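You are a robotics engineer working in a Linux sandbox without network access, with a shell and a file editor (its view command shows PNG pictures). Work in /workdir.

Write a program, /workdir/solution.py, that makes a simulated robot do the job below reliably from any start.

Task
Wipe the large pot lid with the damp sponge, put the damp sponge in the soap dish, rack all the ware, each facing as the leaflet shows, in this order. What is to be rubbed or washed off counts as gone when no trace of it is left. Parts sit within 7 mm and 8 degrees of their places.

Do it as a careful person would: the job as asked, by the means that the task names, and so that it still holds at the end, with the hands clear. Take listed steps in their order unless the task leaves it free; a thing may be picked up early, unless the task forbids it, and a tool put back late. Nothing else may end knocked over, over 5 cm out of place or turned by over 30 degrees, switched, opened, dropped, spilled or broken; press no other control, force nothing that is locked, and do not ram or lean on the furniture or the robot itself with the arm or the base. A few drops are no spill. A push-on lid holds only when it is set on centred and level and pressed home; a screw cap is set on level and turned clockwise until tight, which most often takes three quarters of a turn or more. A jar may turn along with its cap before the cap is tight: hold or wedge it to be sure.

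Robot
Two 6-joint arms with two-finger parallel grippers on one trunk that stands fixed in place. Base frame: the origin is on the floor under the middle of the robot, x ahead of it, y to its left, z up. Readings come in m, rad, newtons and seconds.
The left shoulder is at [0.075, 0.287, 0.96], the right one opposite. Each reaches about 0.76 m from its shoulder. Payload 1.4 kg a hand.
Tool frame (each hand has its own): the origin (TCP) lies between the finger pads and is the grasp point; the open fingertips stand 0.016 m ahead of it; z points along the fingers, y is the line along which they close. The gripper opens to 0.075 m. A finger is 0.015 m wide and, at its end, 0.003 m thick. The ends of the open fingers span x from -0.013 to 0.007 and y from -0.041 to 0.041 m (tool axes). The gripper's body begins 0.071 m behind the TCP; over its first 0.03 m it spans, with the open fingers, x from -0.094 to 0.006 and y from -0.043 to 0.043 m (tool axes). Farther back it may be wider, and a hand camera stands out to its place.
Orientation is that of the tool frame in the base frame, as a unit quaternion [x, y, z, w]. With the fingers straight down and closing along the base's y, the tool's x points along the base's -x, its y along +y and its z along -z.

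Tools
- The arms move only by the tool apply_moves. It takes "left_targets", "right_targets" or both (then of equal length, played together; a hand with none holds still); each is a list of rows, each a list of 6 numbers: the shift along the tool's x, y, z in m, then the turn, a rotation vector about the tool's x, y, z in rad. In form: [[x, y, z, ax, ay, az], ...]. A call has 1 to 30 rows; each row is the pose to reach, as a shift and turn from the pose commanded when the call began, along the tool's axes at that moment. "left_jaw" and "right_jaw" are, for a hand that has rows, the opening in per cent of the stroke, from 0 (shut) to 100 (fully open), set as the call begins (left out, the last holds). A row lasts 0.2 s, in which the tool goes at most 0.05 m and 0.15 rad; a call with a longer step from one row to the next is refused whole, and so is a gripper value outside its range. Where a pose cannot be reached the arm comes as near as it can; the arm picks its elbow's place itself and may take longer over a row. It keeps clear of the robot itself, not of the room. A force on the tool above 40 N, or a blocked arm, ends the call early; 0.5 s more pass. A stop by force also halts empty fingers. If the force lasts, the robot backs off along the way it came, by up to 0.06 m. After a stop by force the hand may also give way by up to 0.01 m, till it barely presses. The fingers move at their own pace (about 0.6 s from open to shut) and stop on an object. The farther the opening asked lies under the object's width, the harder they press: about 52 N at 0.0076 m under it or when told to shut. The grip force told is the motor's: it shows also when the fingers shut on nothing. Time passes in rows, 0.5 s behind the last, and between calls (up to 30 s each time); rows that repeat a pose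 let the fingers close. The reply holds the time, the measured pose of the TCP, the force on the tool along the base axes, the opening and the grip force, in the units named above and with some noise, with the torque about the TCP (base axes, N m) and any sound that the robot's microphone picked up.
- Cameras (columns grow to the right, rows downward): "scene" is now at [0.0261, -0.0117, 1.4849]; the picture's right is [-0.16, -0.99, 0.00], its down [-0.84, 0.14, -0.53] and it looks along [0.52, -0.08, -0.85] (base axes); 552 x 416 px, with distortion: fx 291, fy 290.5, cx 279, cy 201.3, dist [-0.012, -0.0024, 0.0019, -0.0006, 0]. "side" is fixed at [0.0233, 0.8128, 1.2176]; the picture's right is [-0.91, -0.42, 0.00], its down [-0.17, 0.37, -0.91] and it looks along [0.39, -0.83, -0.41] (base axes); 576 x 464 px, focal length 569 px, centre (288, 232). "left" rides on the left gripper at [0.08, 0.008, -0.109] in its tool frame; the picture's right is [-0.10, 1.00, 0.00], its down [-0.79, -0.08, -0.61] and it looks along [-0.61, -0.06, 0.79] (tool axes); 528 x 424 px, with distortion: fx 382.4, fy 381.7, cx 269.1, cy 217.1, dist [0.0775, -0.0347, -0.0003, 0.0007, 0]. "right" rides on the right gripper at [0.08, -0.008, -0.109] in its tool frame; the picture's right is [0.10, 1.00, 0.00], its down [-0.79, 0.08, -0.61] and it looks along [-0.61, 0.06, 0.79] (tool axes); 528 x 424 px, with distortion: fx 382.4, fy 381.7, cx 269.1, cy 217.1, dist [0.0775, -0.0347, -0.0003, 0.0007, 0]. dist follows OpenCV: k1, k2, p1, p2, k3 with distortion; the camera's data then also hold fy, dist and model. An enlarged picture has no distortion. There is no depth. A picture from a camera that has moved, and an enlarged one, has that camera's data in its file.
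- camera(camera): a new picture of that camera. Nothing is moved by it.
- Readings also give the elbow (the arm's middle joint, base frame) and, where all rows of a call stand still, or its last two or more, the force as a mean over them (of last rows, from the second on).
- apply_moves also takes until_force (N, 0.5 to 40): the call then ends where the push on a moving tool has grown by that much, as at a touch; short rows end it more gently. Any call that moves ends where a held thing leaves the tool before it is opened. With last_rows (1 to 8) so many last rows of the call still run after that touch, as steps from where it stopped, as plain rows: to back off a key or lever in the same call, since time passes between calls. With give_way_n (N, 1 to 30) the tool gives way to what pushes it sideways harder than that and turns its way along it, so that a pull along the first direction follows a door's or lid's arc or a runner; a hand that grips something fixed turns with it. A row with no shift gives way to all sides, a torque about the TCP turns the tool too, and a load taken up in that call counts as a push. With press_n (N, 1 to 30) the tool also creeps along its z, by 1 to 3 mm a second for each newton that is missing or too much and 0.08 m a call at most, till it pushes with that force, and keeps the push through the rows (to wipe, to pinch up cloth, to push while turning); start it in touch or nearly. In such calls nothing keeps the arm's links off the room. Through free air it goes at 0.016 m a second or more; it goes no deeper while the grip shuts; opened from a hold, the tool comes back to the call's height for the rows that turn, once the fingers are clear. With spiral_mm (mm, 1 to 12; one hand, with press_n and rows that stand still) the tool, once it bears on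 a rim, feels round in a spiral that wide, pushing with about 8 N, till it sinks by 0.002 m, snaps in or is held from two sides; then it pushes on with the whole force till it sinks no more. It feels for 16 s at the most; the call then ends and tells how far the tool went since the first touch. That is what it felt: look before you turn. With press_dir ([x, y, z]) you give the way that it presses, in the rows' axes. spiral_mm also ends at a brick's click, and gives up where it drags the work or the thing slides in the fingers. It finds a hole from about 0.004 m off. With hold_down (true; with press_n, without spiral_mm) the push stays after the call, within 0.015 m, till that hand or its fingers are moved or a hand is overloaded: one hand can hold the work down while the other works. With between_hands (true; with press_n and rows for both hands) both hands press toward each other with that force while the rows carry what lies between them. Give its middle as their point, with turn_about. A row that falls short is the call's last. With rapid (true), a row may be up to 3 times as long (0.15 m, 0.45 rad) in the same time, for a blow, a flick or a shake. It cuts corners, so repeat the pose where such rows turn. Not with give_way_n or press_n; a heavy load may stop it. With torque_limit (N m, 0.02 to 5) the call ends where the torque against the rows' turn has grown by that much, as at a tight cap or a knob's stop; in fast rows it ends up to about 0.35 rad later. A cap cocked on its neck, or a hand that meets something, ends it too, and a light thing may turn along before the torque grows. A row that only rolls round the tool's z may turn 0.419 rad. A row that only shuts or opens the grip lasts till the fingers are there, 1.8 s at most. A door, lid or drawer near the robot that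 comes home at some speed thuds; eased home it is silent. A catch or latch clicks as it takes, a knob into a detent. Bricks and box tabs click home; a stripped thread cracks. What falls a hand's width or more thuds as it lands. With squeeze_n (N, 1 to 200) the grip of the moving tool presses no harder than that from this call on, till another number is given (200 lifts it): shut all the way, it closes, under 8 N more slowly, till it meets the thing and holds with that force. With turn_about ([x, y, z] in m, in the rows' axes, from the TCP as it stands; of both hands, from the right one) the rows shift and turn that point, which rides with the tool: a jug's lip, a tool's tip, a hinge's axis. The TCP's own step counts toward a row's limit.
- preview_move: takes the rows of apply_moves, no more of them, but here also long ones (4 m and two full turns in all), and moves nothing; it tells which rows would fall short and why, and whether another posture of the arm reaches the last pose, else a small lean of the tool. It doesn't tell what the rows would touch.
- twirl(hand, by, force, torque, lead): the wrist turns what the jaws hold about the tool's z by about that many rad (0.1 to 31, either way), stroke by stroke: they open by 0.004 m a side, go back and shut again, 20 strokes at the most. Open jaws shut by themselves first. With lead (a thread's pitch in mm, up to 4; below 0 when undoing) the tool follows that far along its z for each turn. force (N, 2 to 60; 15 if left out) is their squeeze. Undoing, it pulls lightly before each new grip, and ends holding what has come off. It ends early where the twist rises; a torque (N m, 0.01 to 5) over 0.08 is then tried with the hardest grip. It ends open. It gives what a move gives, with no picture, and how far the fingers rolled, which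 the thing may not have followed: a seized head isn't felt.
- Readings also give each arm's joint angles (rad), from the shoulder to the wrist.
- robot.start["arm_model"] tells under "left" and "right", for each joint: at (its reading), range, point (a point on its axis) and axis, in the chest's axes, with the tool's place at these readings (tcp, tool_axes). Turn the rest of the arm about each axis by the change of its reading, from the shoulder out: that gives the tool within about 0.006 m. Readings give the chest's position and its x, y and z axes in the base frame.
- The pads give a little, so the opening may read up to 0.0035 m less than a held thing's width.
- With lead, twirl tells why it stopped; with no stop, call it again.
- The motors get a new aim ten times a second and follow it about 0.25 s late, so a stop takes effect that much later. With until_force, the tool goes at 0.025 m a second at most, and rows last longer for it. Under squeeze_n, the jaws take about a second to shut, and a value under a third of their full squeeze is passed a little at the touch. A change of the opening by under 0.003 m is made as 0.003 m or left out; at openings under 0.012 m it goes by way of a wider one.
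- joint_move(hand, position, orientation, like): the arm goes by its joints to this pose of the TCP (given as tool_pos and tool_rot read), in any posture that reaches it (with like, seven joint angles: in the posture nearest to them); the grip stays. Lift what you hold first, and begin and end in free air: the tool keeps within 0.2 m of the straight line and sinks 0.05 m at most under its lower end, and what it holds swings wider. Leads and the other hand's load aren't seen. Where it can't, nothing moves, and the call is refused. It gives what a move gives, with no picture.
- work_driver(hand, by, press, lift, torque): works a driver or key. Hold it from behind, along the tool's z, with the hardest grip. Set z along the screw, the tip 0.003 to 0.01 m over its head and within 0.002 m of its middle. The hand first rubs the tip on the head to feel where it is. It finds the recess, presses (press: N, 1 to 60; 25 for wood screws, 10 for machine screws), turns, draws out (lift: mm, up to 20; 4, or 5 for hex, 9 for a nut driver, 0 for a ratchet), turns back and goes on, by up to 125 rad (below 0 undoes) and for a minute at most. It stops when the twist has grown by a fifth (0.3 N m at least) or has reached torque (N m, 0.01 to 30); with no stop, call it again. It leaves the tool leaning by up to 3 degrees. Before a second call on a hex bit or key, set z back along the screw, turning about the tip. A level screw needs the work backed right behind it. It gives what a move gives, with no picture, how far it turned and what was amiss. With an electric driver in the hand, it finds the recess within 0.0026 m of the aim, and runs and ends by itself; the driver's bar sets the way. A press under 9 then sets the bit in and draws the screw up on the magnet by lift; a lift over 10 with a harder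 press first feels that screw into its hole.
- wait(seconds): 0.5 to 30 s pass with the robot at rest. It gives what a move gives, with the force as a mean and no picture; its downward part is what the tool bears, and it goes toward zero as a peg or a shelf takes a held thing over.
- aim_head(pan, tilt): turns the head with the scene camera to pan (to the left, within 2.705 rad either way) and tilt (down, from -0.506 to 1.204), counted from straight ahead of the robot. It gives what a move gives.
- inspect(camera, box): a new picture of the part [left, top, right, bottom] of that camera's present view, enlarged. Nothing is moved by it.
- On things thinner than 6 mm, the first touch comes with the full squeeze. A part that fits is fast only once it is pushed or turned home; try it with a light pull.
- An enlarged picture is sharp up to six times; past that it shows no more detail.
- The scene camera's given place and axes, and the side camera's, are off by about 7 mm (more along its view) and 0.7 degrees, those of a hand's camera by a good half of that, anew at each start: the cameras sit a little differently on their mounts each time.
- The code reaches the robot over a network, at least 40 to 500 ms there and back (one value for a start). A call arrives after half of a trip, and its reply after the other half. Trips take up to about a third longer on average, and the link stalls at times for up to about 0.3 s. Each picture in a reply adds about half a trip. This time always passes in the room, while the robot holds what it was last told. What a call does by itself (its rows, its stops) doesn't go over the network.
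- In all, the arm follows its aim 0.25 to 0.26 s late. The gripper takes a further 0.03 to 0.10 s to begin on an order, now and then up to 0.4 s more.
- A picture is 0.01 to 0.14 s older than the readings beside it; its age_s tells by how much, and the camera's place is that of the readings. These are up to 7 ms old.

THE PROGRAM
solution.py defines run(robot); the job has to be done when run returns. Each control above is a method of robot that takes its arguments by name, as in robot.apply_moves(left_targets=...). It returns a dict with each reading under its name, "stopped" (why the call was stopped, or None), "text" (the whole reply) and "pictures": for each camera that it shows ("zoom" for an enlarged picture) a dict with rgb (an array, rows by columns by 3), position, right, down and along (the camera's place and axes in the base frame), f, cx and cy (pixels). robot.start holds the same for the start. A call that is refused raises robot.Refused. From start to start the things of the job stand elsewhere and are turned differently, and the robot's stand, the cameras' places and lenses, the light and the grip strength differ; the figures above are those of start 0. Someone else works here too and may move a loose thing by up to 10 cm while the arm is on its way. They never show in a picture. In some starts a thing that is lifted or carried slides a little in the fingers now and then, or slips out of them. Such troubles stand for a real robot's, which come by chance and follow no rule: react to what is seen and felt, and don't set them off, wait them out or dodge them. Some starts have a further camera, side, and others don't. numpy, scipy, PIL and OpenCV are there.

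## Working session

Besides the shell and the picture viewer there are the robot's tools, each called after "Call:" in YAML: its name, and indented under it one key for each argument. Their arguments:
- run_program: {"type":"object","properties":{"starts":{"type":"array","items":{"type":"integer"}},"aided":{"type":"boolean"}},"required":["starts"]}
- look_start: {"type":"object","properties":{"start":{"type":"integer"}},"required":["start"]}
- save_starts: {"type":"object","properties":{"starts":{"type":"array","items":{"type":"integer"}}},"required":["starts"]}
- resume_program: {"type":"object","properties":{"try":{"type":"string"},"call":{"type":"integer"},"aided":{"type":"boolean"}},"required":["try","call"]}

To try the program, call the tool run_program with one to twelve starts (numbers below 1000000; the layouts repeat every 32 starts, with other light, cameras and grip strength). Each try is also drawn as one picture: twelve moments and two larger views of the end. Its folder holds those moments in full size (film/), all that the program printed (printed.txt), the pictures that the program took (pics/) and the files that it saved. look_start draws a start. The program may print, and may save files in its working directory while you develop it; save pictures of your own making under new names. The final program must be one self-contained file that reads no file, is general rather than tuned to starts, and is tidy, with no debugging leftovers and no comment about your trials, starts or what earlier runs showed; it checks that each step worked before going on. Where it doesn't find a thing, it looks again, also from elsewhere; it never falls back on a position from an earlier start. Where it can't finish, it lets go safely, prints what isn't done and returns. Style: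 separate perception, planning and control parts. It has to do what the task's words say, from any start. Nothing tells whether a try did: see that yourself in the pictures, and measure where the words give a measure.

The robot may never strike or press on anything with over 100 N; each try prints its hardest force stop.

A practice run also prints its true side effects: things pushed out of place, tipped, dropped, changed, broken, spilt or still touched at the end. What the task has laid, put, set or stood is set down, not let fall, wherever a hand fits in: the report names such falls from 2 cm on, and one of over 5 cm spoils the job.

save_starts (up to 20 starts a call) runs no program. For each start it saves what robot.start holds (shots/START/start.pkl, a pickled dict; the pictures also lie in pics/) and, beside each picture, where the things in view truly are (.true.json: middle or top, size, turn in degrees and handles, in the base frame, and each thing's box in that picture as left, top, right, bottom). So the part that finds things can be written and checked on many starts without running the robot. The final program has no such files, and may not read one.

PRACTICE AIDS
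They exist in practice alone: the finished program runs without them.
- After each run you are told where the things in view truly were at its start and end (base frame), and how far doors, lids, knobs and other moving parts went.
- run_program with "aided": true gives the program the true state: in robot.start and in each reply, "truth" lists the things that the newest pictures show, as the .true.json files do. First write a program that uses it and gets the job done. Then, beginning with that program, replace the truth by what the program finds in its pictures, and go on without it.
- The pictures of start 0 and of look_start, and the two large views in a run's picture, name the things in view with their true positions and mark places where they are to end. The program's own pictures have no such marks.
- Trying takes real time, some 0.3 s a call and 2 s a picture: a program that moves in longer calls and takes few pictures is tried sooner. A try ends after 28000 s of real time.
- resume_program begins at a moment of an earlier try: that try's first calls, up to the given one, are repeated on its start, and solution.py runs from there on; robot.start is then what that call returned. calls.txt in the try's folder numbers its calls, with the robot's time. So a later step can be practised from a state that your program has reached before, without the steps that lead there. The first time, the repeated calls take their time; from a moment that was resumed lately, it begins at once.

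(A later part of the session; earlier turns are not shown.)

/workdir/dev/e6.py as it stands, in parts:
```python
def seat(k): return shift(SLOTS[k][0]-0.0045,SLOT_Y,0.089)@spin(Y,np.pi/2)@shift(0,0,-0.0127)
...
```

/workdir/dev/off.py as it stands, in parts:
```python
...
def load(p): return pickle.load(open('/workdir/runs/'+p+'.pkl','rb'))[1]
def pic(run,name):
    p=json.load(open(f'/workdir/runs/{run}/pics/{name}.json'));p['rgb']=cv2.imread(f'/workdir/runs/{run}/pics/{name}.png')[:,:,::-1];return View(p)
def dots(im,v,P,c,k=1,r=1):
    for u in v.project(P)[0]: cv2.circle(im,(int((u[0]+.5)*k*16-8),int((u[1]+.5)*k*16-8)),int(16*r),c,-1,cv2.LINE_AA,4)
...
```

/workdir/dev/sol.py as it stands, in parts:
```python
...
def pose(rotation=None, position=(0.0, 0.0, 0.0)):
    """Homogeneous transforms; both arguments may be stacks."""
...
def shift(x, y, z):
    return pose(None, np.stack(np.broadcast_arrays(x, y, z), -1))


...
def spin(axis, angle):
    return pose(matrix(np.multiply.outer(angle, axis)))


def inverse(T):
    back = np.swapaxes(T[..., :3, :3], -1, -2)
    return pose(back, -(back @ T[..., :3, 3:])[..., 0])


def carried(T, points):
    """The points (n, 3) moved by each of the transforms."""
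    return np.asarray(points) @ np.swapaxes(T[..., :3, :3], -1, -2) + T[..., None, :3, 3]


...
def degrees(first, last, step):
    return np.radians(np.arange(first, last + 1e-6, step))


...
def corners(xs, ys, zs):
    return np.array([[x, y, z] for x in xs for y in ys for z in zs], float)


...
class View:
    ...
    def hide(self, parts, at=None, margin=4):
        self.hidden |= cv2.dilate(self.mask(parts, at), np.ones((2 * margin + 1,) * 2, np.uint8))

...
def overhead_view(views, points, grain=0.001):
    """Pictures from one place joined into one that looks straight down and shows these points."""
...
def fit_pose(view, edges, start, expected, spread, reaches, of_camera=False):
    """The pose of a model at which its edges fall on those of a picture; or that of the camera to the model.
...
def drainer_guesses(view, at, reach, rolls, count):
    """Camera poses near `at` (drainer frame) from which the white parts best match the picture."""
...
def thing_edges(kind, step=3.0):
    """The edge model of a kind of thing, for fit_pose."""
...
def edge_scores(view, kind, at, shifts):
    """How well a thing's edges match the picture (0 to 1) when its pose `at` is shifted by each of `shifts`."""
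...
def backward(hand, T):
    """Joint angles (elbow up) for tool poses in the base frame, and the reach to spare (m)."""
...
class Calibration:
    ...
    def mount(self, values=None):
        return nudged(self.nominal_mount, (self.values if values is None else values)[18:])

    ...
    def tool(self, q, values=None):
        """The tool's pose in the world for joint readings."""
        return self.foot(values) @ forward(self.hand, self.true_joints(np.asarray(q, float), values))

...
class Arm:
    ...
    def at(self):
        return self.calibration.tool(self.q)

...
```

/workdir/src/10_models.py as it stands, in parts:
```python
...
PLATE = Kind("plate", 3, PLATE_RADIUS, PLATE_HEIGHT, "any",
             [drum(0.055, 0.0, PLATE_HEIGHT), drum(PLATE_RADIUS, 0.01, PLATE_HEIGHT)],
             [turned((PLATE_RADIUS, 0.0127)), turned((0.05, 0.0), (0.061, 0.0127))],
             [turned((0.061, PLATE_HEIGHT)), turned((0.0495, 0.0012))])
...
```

View /workdir/pics/m1.png

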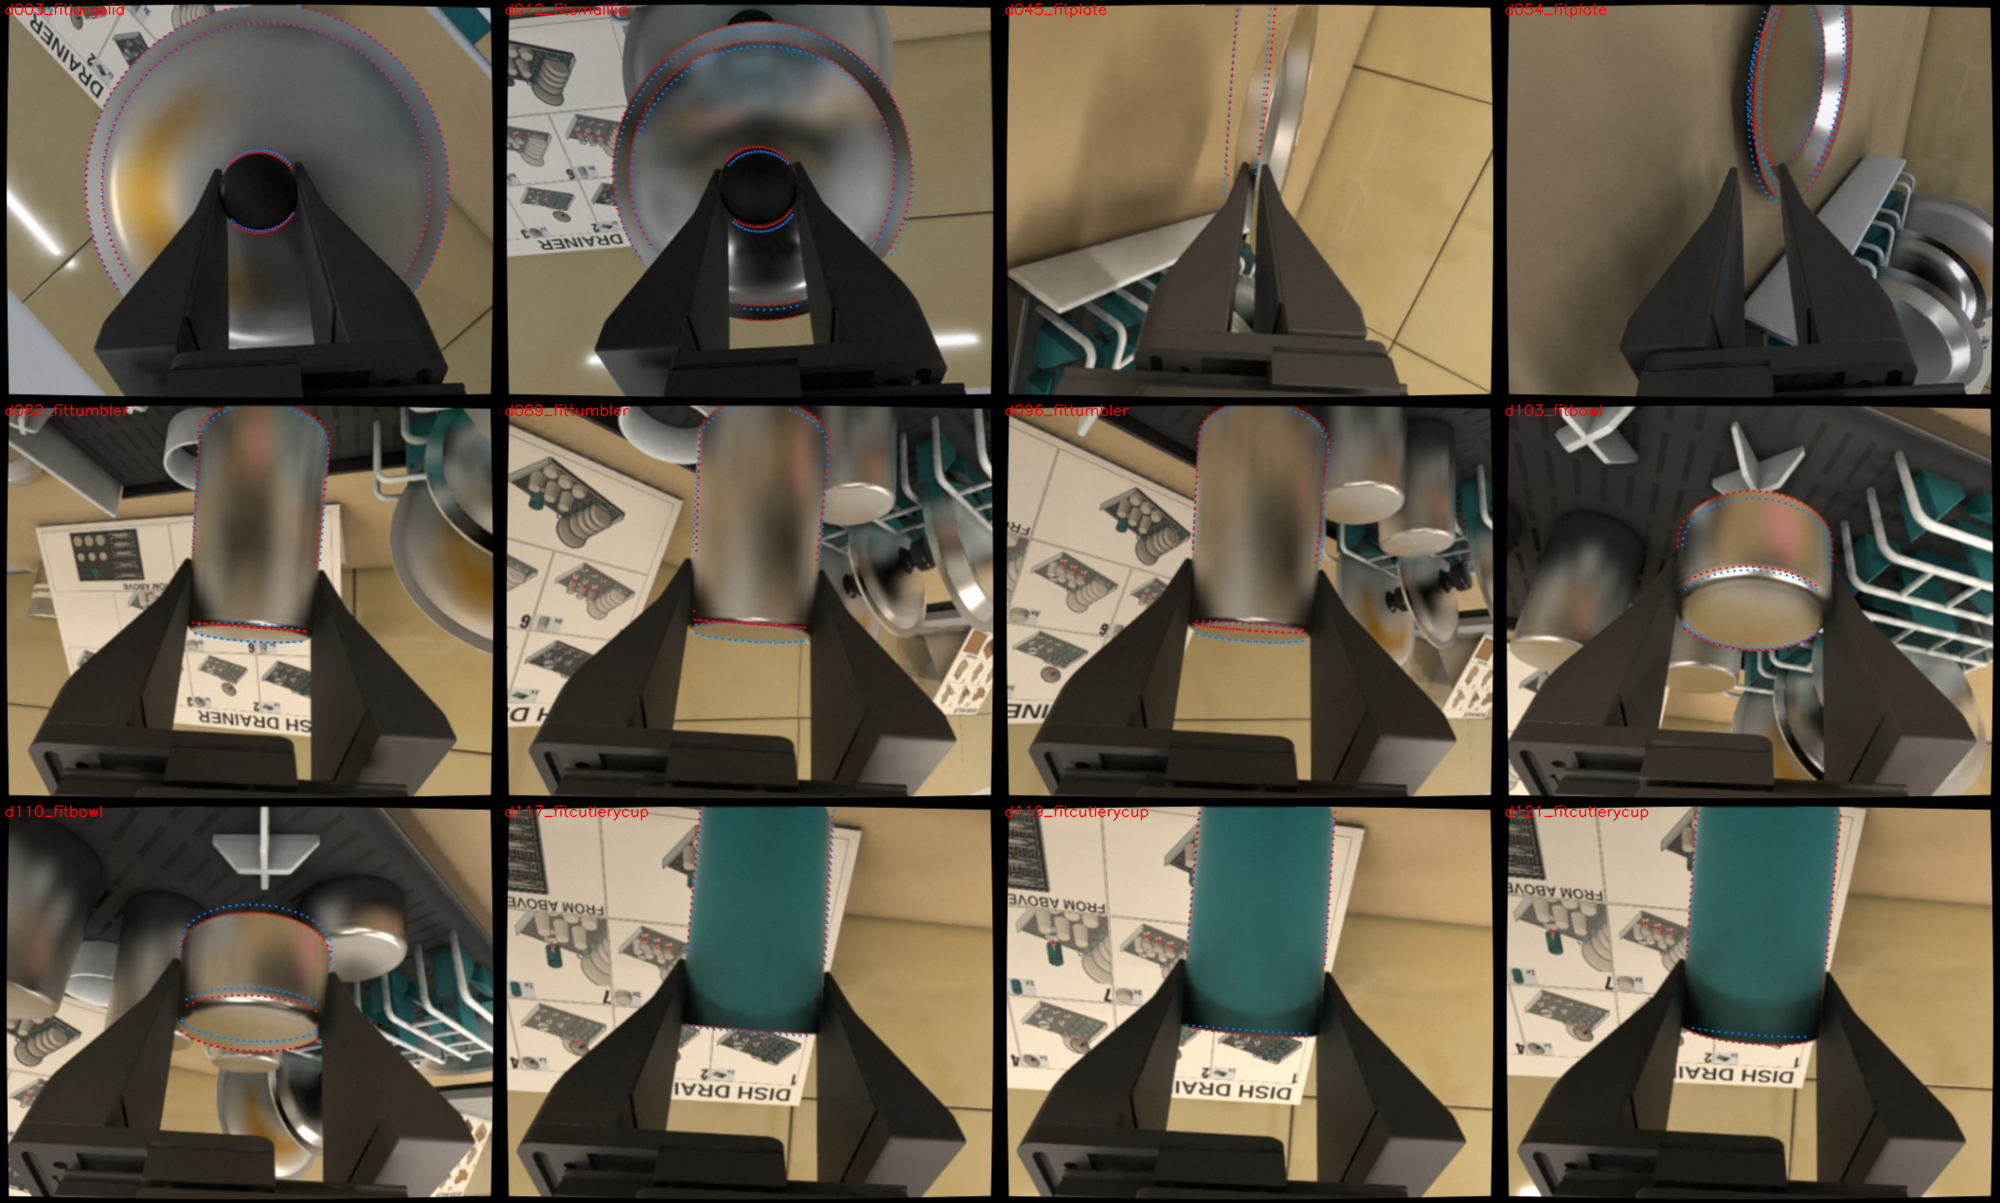

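View /workdir/pics/m2.png

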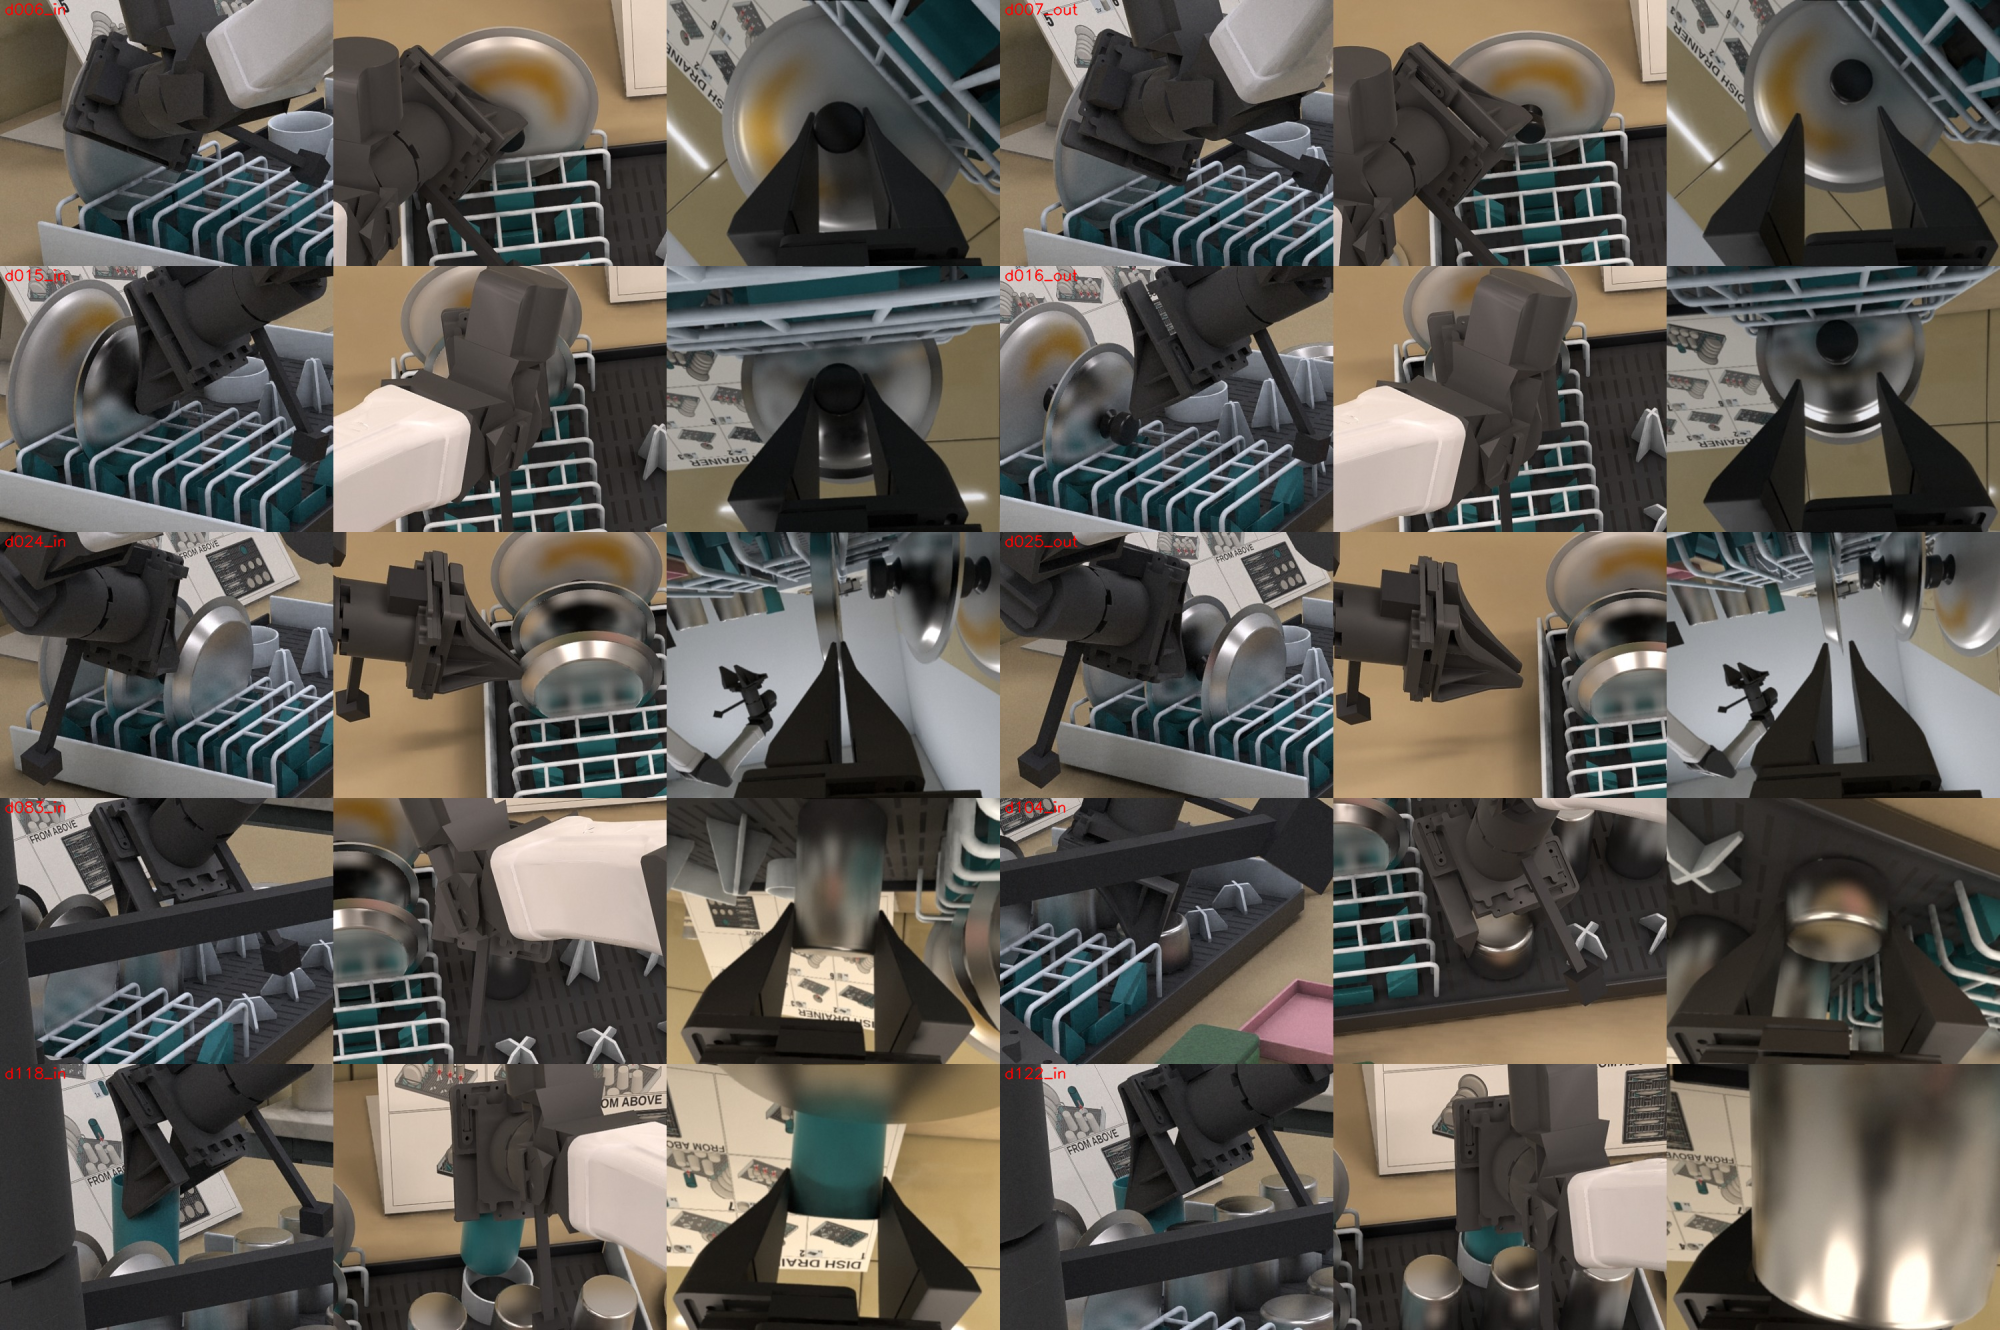

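View /workdir/pics/m3.png

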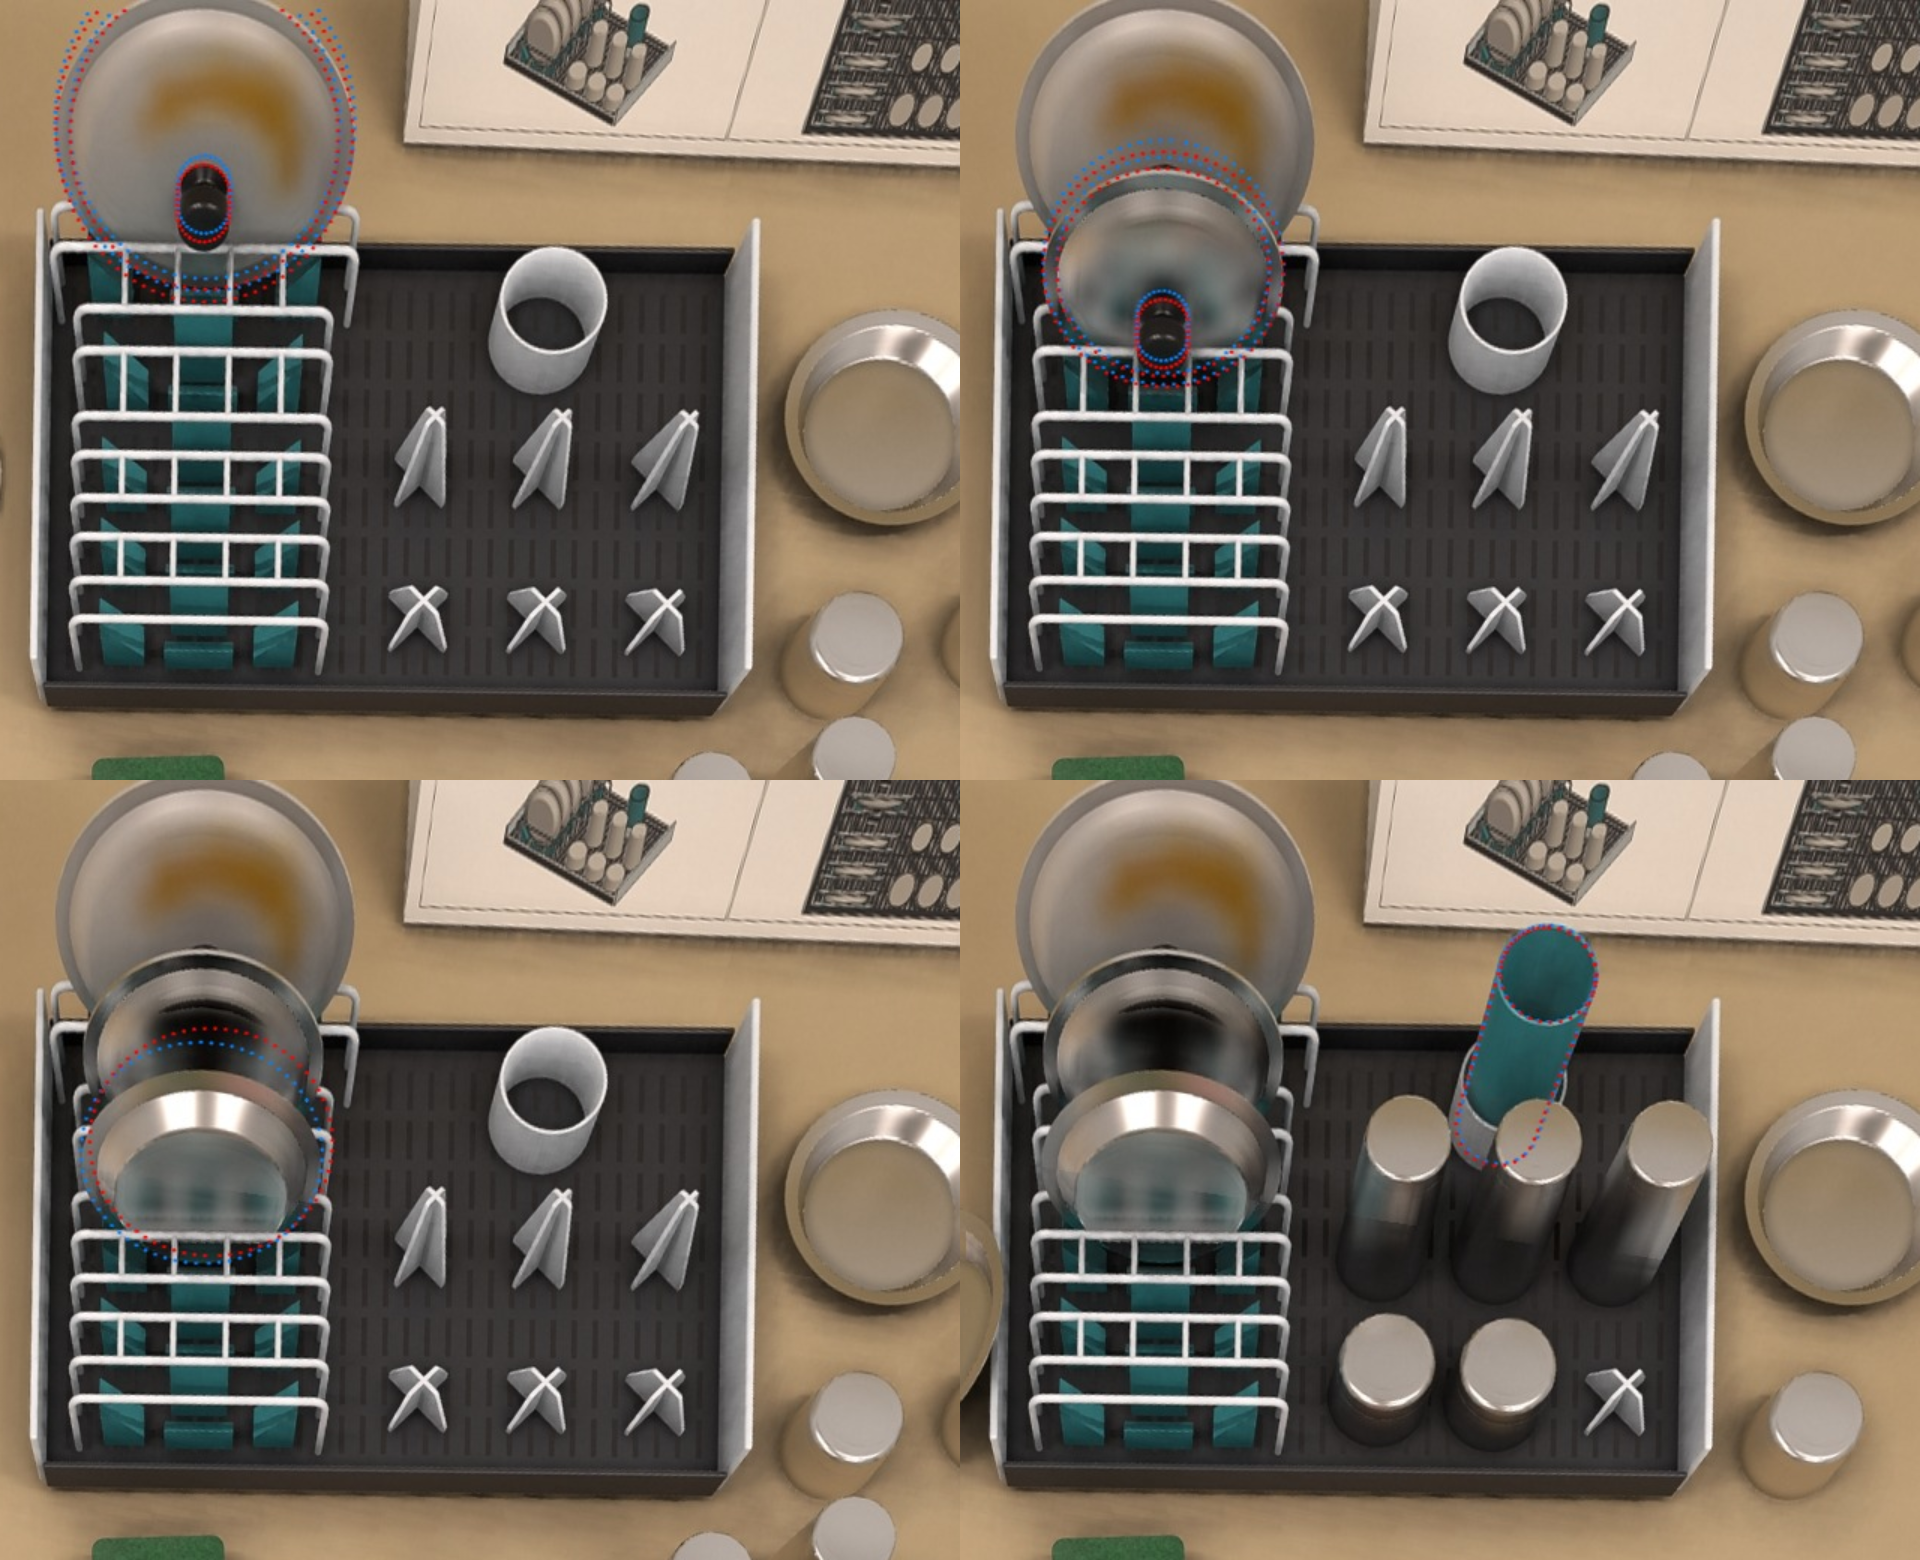

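```bash
cd /workdir && ls runs/029_start0/pics | sed -n '1,12p' | tr '\n' ' '; ls runs/029_start0/pics | wc -l; grep -n "side" runs/029_start0/calls.txt | head -14; ls pics | head -100 | tr '\n' ' '
```

```text
078_left.json 078_left.png 082_left.json 082_left.png 096_left.json 096_left.png 1000_zoom.json 1000_zoom.png 1002_right.json 1002_right.png 1007_right.json 1007_right.png 1008
a.png b.png l.png m.png m0.png m1.png m2.png m3.png 
```

```bash
cd /workdir && head -3 runs/029_start0/calls.txt | cut -c1-200; sed -n '84,94p;144,154p;204,212p' runs/029_start0/calls.txt | cut -c1-120; python3 - <<'P'
import glob,json
fs=sorted(glob.glob('/workdir/runs/029_start0/pics/*_zoom.json'),key=lambda f:int(f.split('/')[-1].split('_')[0]))
print([ (f.split('/')[-1][:-10]) for f in fs if json.load(open(f))['position'][1]>0.5])
P
```

```text
1 4.8 s apply_moves
2 8.1 s apply_moves
3 8.2 s camera
84 159.9 s camera
85 161.1 s apply_moves
86 161.2 s inspect
87 161.4 s inspect
88 161.7 s camera
89 163.8 s apply_moves
90 164.0 s inspect
91 164.2 s inspect
92 164.4 s camera
93 165.5 s apply_moves
94 167.4 s apply_moves
144 222.2 s apply_moves
145 222.3 s inspect
146 222.5 s inspect
147 222.8 s camera
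148 224.9 s apply_moves
149 225.1 s inspect
150 225.3 s inspect
151 225.5 s camera
152 226.7 s apply_moves
153 228.5 s apply_moves
154 228.7 s inspect
204 285.8 s apply_moves
205 285.9 s inspect
206 286.1 s inspect
207 286.4 s camera
208 287.5 s apply_moves
209 289.1 s apply_moves
210 289.3 s inspect
211 289.5 s inspect
212 289.7 s camera
['103', '107', '111', '116', '167', '171', '176', '181', '228', '232', '236', '241', '382', '397', '412', '426', '442', '456', '463', '786', '791', '831', '836', '879', '884', '927', '932', '976', '981', '1024', '1036', '1048', '1053']
```

```bash
cd /workdir && python3 - <<'P'
import cv2,numpy as np
ims=[cv2.imread(f'runs/029_start0/pics/{n}_zoom.png') for n in (116,181,241,463)]
print([i.shape for i in ims])
c=[cv2.resize(i,(950,760),interpolation=cv2.INTER_CUBIC) for i in ims]
cv2.imwrite('pics/m.png',np.vstack([np.hstack(c[:2]),np.hstack(c[2:])]))
P
```

```text
[(464, 576, 3), (464, 576, 3), (464, 576, 3), (464, 576, 3)]
```

View /workdir/pics/m.png

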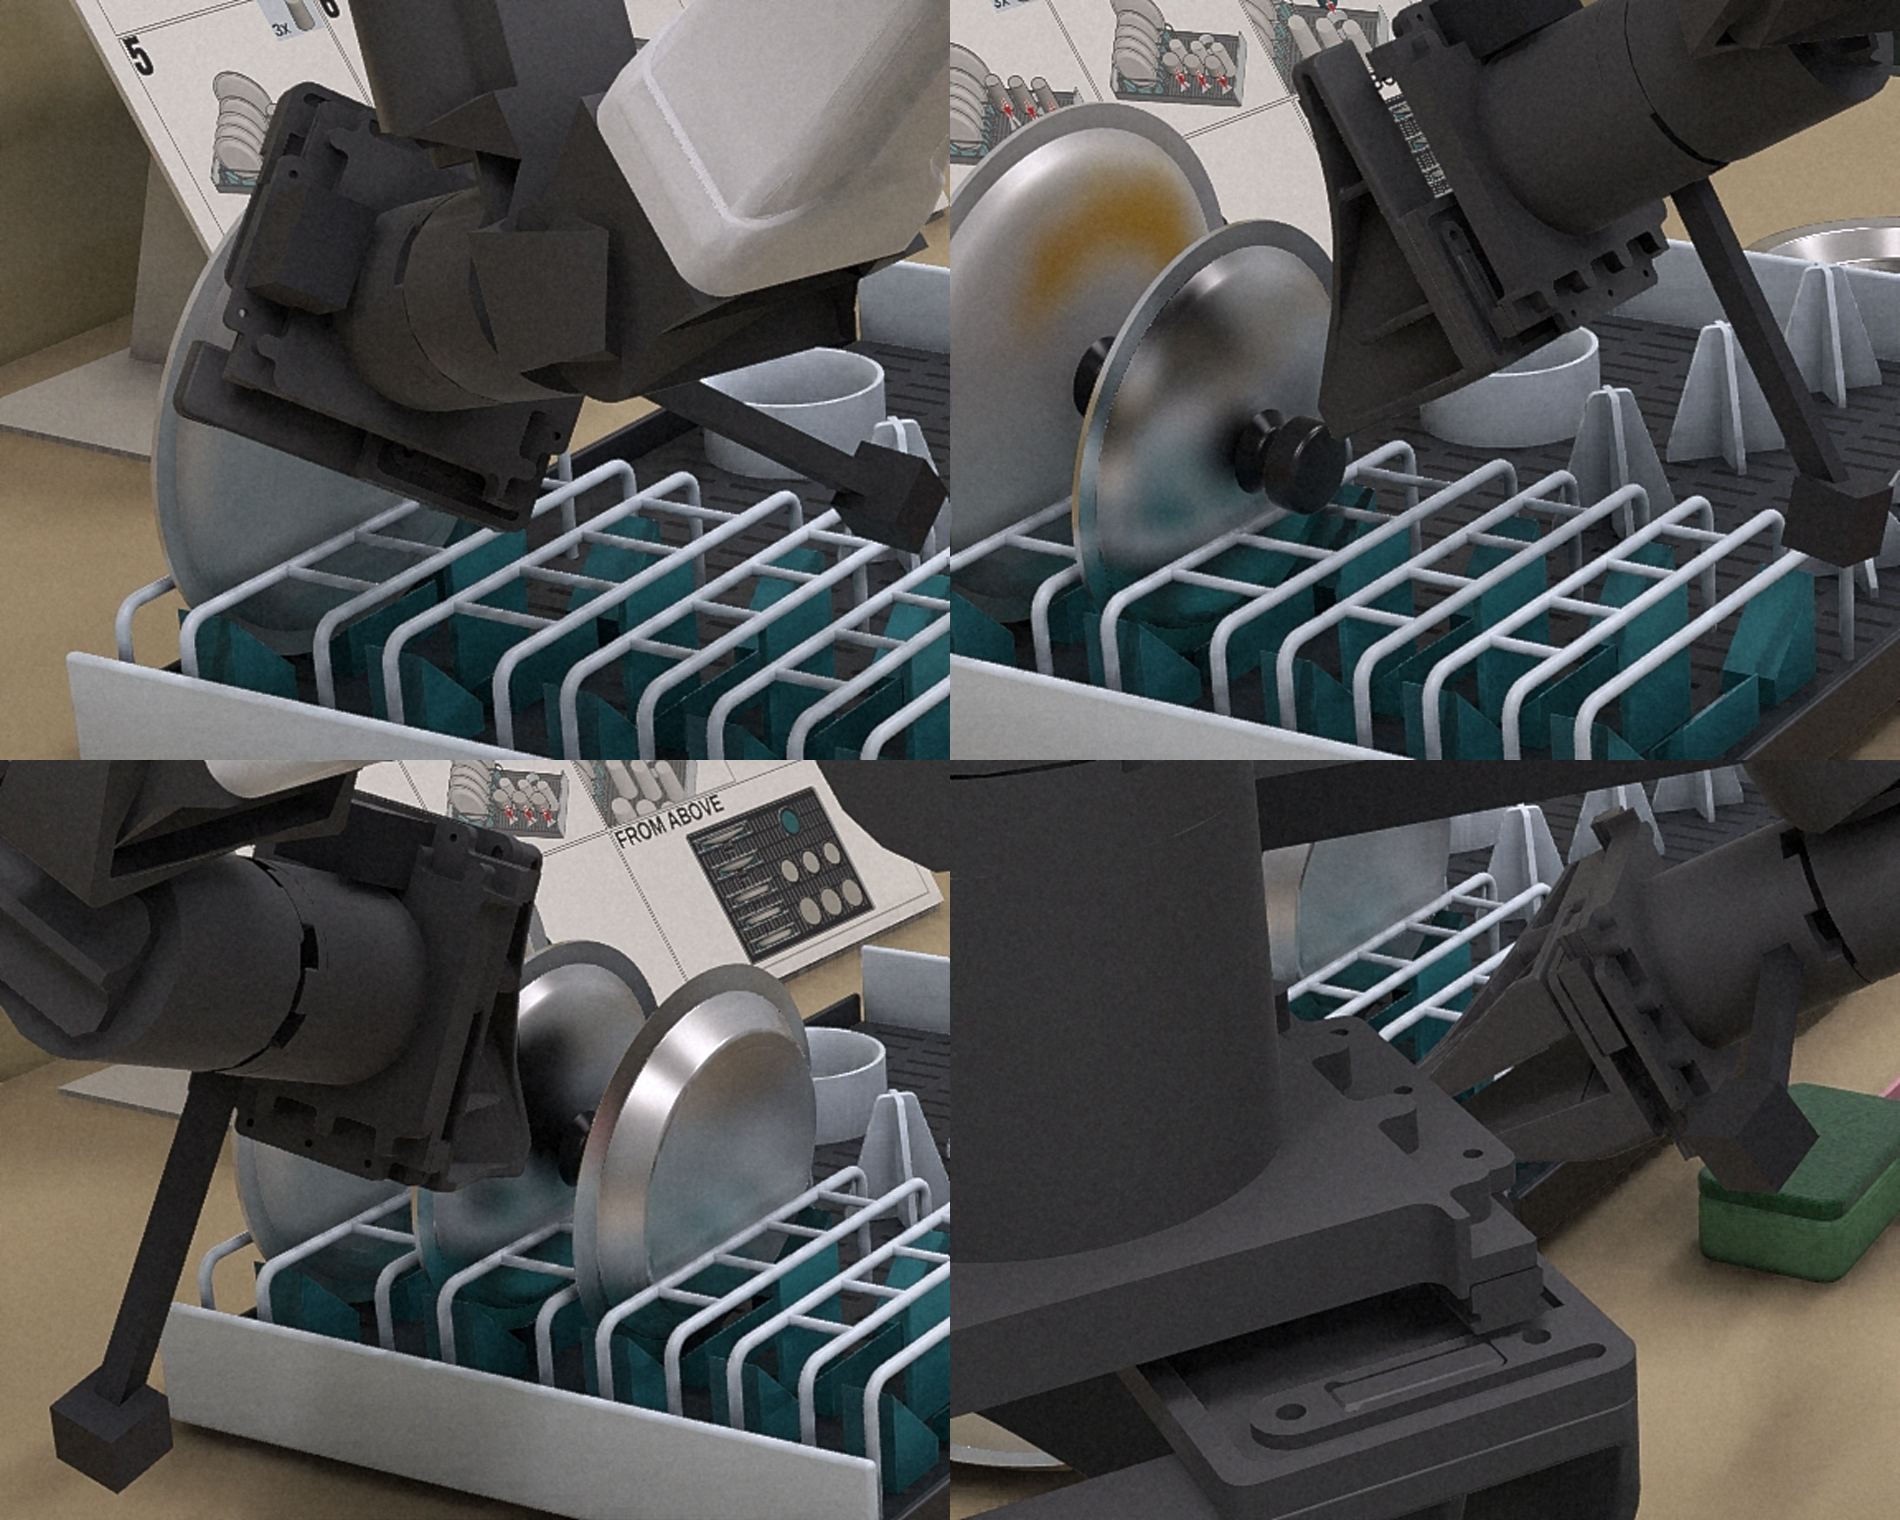

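```bash
cd /workdir/dev && cat >> off.py <<'P'
import glob,os
def names(run,cam):
    return sorted((int(os.path.basename(f).split('_')[0]),os.path.basename(f)[:-5]) for f in glob.glob(f'/workdir/runs/{run}/pics/*_{cam}.json'))
def handpic(w,run,name):
    h=name.split('_')[1];v=pic(run,name);c=w.arms[h].calibration
    q=backward(h,v.told@inverse(c.nominal_mount))[0];v.at=c.tool(q)@c.mount();v.q=q;return v
def surveys(run):
    "groups of consecutive scene zooms"
    ns=[n for n in names(run,'zoom')];gs=[]
    for k,n in ns:
        if gs and gs[-1][-1][0]==k-1: gs[-1].append((k,n))
        else: gs.append([(k,n)])
    return [[n for _,n in g] for g in gs if len(g)>8]
def mosaic(w,run,group,area=None):
    vs=[pic(run,n) for n in group]
    for v in vs: v.at=w.scene.at@inverse(w.scene.told)@v.told
    if area is None: area=w.site.drainer[:3,3]+corners((-0.4,0.26),(-0.7,0.7),(0.0,0.09))
    return overhead_view(vs,area)
P
cat > t1.py <<'P'
from off import *
R='029_start0';w=load(R+'/c228');D=w.site.drainer
print([n for k,n in names(R,'left') if 100<k<260]);gs=surveys(R);print([g[0] for g in gs][:5])
v=mosaic(w,R,gs[2]);seats=w.seats
def lean(seat,a,dx=0,dz=0):
    foot=D@shift(*(inverse(D)@seat.at)[:2,3],0.019)
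    return D@shift(dx,0,dz)@inverse(D)@foot@spin(Y,-a)@inverse(foot)@seat.at
out=[]
for si,g in ((0,0),(1,1),(2,2)):
    v=mosaic(w,R,gs[g]);seat=seats[si];kind=seat.kind
    if kind is PLATE: kind=replace(kind)
    below=carried(D,corners((-.14,(inverse(D)@seat.at)[0,3]-0.02),(0.02,.22),(0.0,0.066)))
    v.hide([below],margin=1)
    steps=np.arange(-0.012,0.0121,0.001)
    best=[]
    for a in degrees(-6,14,1):
        sc=edge_scores(v,kind,lean(seat,a),corners(steps,steps[8:-8],steps[6:-6]));k=sc.argmax()
        best.append((sc[k],round(np.degrees(a)),corners(steps,steps[8:-8],steps[6:-6])[k]*1000))
    for b in best: print(kind.name,'%.2f'%b[0],b[1],b[2])
P
python3 t1.py | awk 'NR<3||NR%2==0'
```

```text
['105_left', '109_left', '113_left', '119_left', '140_left', '146_left', '160_left', '169_left', '173_left', '178_left', '183_left', '204_left', '210_left', '219_left', '230_left', '234_left', '238_left', '243_left']
['128_zoom', '187_zoom', '246_zoom', '311_zoom', '345_zoom']
large lid 0.42 -5 [-12.   0.  -6.]
large lid 0.43 -3 [-5.  0. -6.]
large lid 0.51 -1 [-12.   1.  -6.]
large lid 0.55 1 [-12.   0.  -2.]
large lid 0.59 3 [-1.  1. -6.]
large lid 0.67 5 [ 5.  0. -6.]
large lid 0.74 7 [ 6.  0. -3.]
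large lid 0.73 9 [6. 0. 2.]
large lid 0.66 11 [10.  0.  4.]
large lid 0.57 13 [7. 0. 5.]
small lid 0.34 -6 [-1. -2. -3.]
small lid 0.36 -4 [-5.  0. -6.]
small lid 0.43 -2 [-12.   0.  -6.]
small lid 0.50 0 [-12.   0.  -3.]
small lid 0.52 2 [-11.   0.   0.]
small lid 0.57 4 [-8.  0.  1.]
small lid 0.65 6 [-2.  0.  0.]
small lid 0.63 8 [2. 0. 1.]
small lid 0.57 10 [1. 0. 6.]
small lid 0.49 12 [7. 0. 6.]
small lid 0.44 14 [12.  0.  6.]
plate 0.39 -5 [8. 4. 6.]
plate 0.36 -3 [12.  4.  6.]
plate 0.30 -1 [ 8. -4.  4.]
plate 0.37 1 [-12.   0.   0.]
plate 0.43 3 [-1.  0. -6.]
plate 0.50 5 [ 4.  0. -6.]
plate 0.57 7 [ 5.  0. -3.]
plate 0.52 9 [12. -1. -5.]
plate 0.48 11 [12. -1.  0.]
plate 0.42 13 [1. 0. 6.]
```

```bash
cd /workdir/dev && cat > t1.py <<'P'
from off import *
R='029_start0';w=load(R+'/c228');D=w.site.drainer
gs=surveys(R);seats=w.seats
def lean(seat,a,dx=0,dz=0):
    foot=D@shift(*(inverse(D)@seat.at)[:2,3],0.019)
    return D@shift(dx,0,dz)@inverse(D)@foot@spin(Y,-a)@inverse(foot)@seat.at
def side(n):
    v=pic(R,n);v.at=w.site.base@v.told
    ex=inverse(D)@v.at
    fits=[fit_pose(v,drainer_edges,at,ex,(0.01,0.02),(8,6,4,3,2,2),True) for at in drainer_guesses(v,ex,60,np.linspace(-.02,.02,3),6)]
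    f=max(fits,key=lambda f:f.share);print(n,f.share,f.count);v.at=D@f.at;return v
h=handpic(w,R,'243_left');ims=[]
for si,g,vs in ((0,0,[side('181_zoom'),h]),(1,1,[side('181_zoom'),h]),(2,2,[side('241_zoom'),h])):
    v=mosaic(w,R,gs[g]);seat=seats[si];kind=seat.kind;vs=vs+[v]
    steps=np.arange(-0.010,0.0101,0.001);S=corners(steps,steps[7:-7],steps[3:-3])
    best=[]
    for a in degrees(2,12,.5):
        scs=np.array([edge_scores(v,kind,lean(seat,a),S) for v in vs]);sc=scs.mean(0);k=sc.argmax()
        best.append((sc[k],np.degrees(a),S[k],scs[:,k]))
    for b in sorted(best,key=lambda b:-b[0])[:3]: print(kind.name,'%.2f'%b[0],b[1],b[2]*1000,b[3])
    b=max(best,key=lambda b:b[0]);at=pose(None,b[2])@lean(seat,np.radians(b[1]));print('   centre off',(at[:3,3]-seat.at[:3,3])*1000)
    for v in vs[:2]:
        im=cv2.resize(v.rgb[:,:,::-1],None,fx=1.25,fy=1.25);c=inverse(at)@v.at;_,p,_=thing_edges(kind,7.0)(v,c);dots(im,v,carried(at,p),(0,0,255),1.25);ims.append(cv2.resize(im,(660,530)))
cv2.imwrite('/workdir/pics/m.png',np.vstack([np.hstack(ims[0::2]),np.hstack(ims[1::2])]))
P
python3 t1.py
```

```text
181_zoom 0.7287179487179487 1421
181_zoom 0.7287179487179487 1421
241_zoom 0.6444759206798867 910
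large lid 0.42 8.0 [ 5. -0. -0.] [0.33 0.3  0.62]
large lid 0.41 7.0 [ 2.  1. -0.] [0.34 0.3  0.6 ]
large lid 0.41 7.499999999999999 [3. 1. 1.] [0.28 0.35 0.6 ]
   centre off [-6.76  0.18 -0.82]
small lid 0.44 5.5 [ 1. -0. -1.] [0.4  0.46 0.48]
small lid 0.43 6.5 [ 2. -0. -1.] [0.4  0.36 0.51]
small lid 0.42 6.000000000000001 [ 2. -0. -1.] [0.34 0.46 0.46]
   centre off [-5.71  0.1  -1.32]
plate 0.55 6.000000000000001 [ 2. -0. -2.] [0.44 0.69 0.51]
plate 0.54 6.5 [ 3. -0. -3.] [0.48 0.67 0.48]
plate 0.53 5.5 [ 2. -0. -3.] [0.47 0.63 0.48]
   centre off [-5.32  0.11 -2.38]
```

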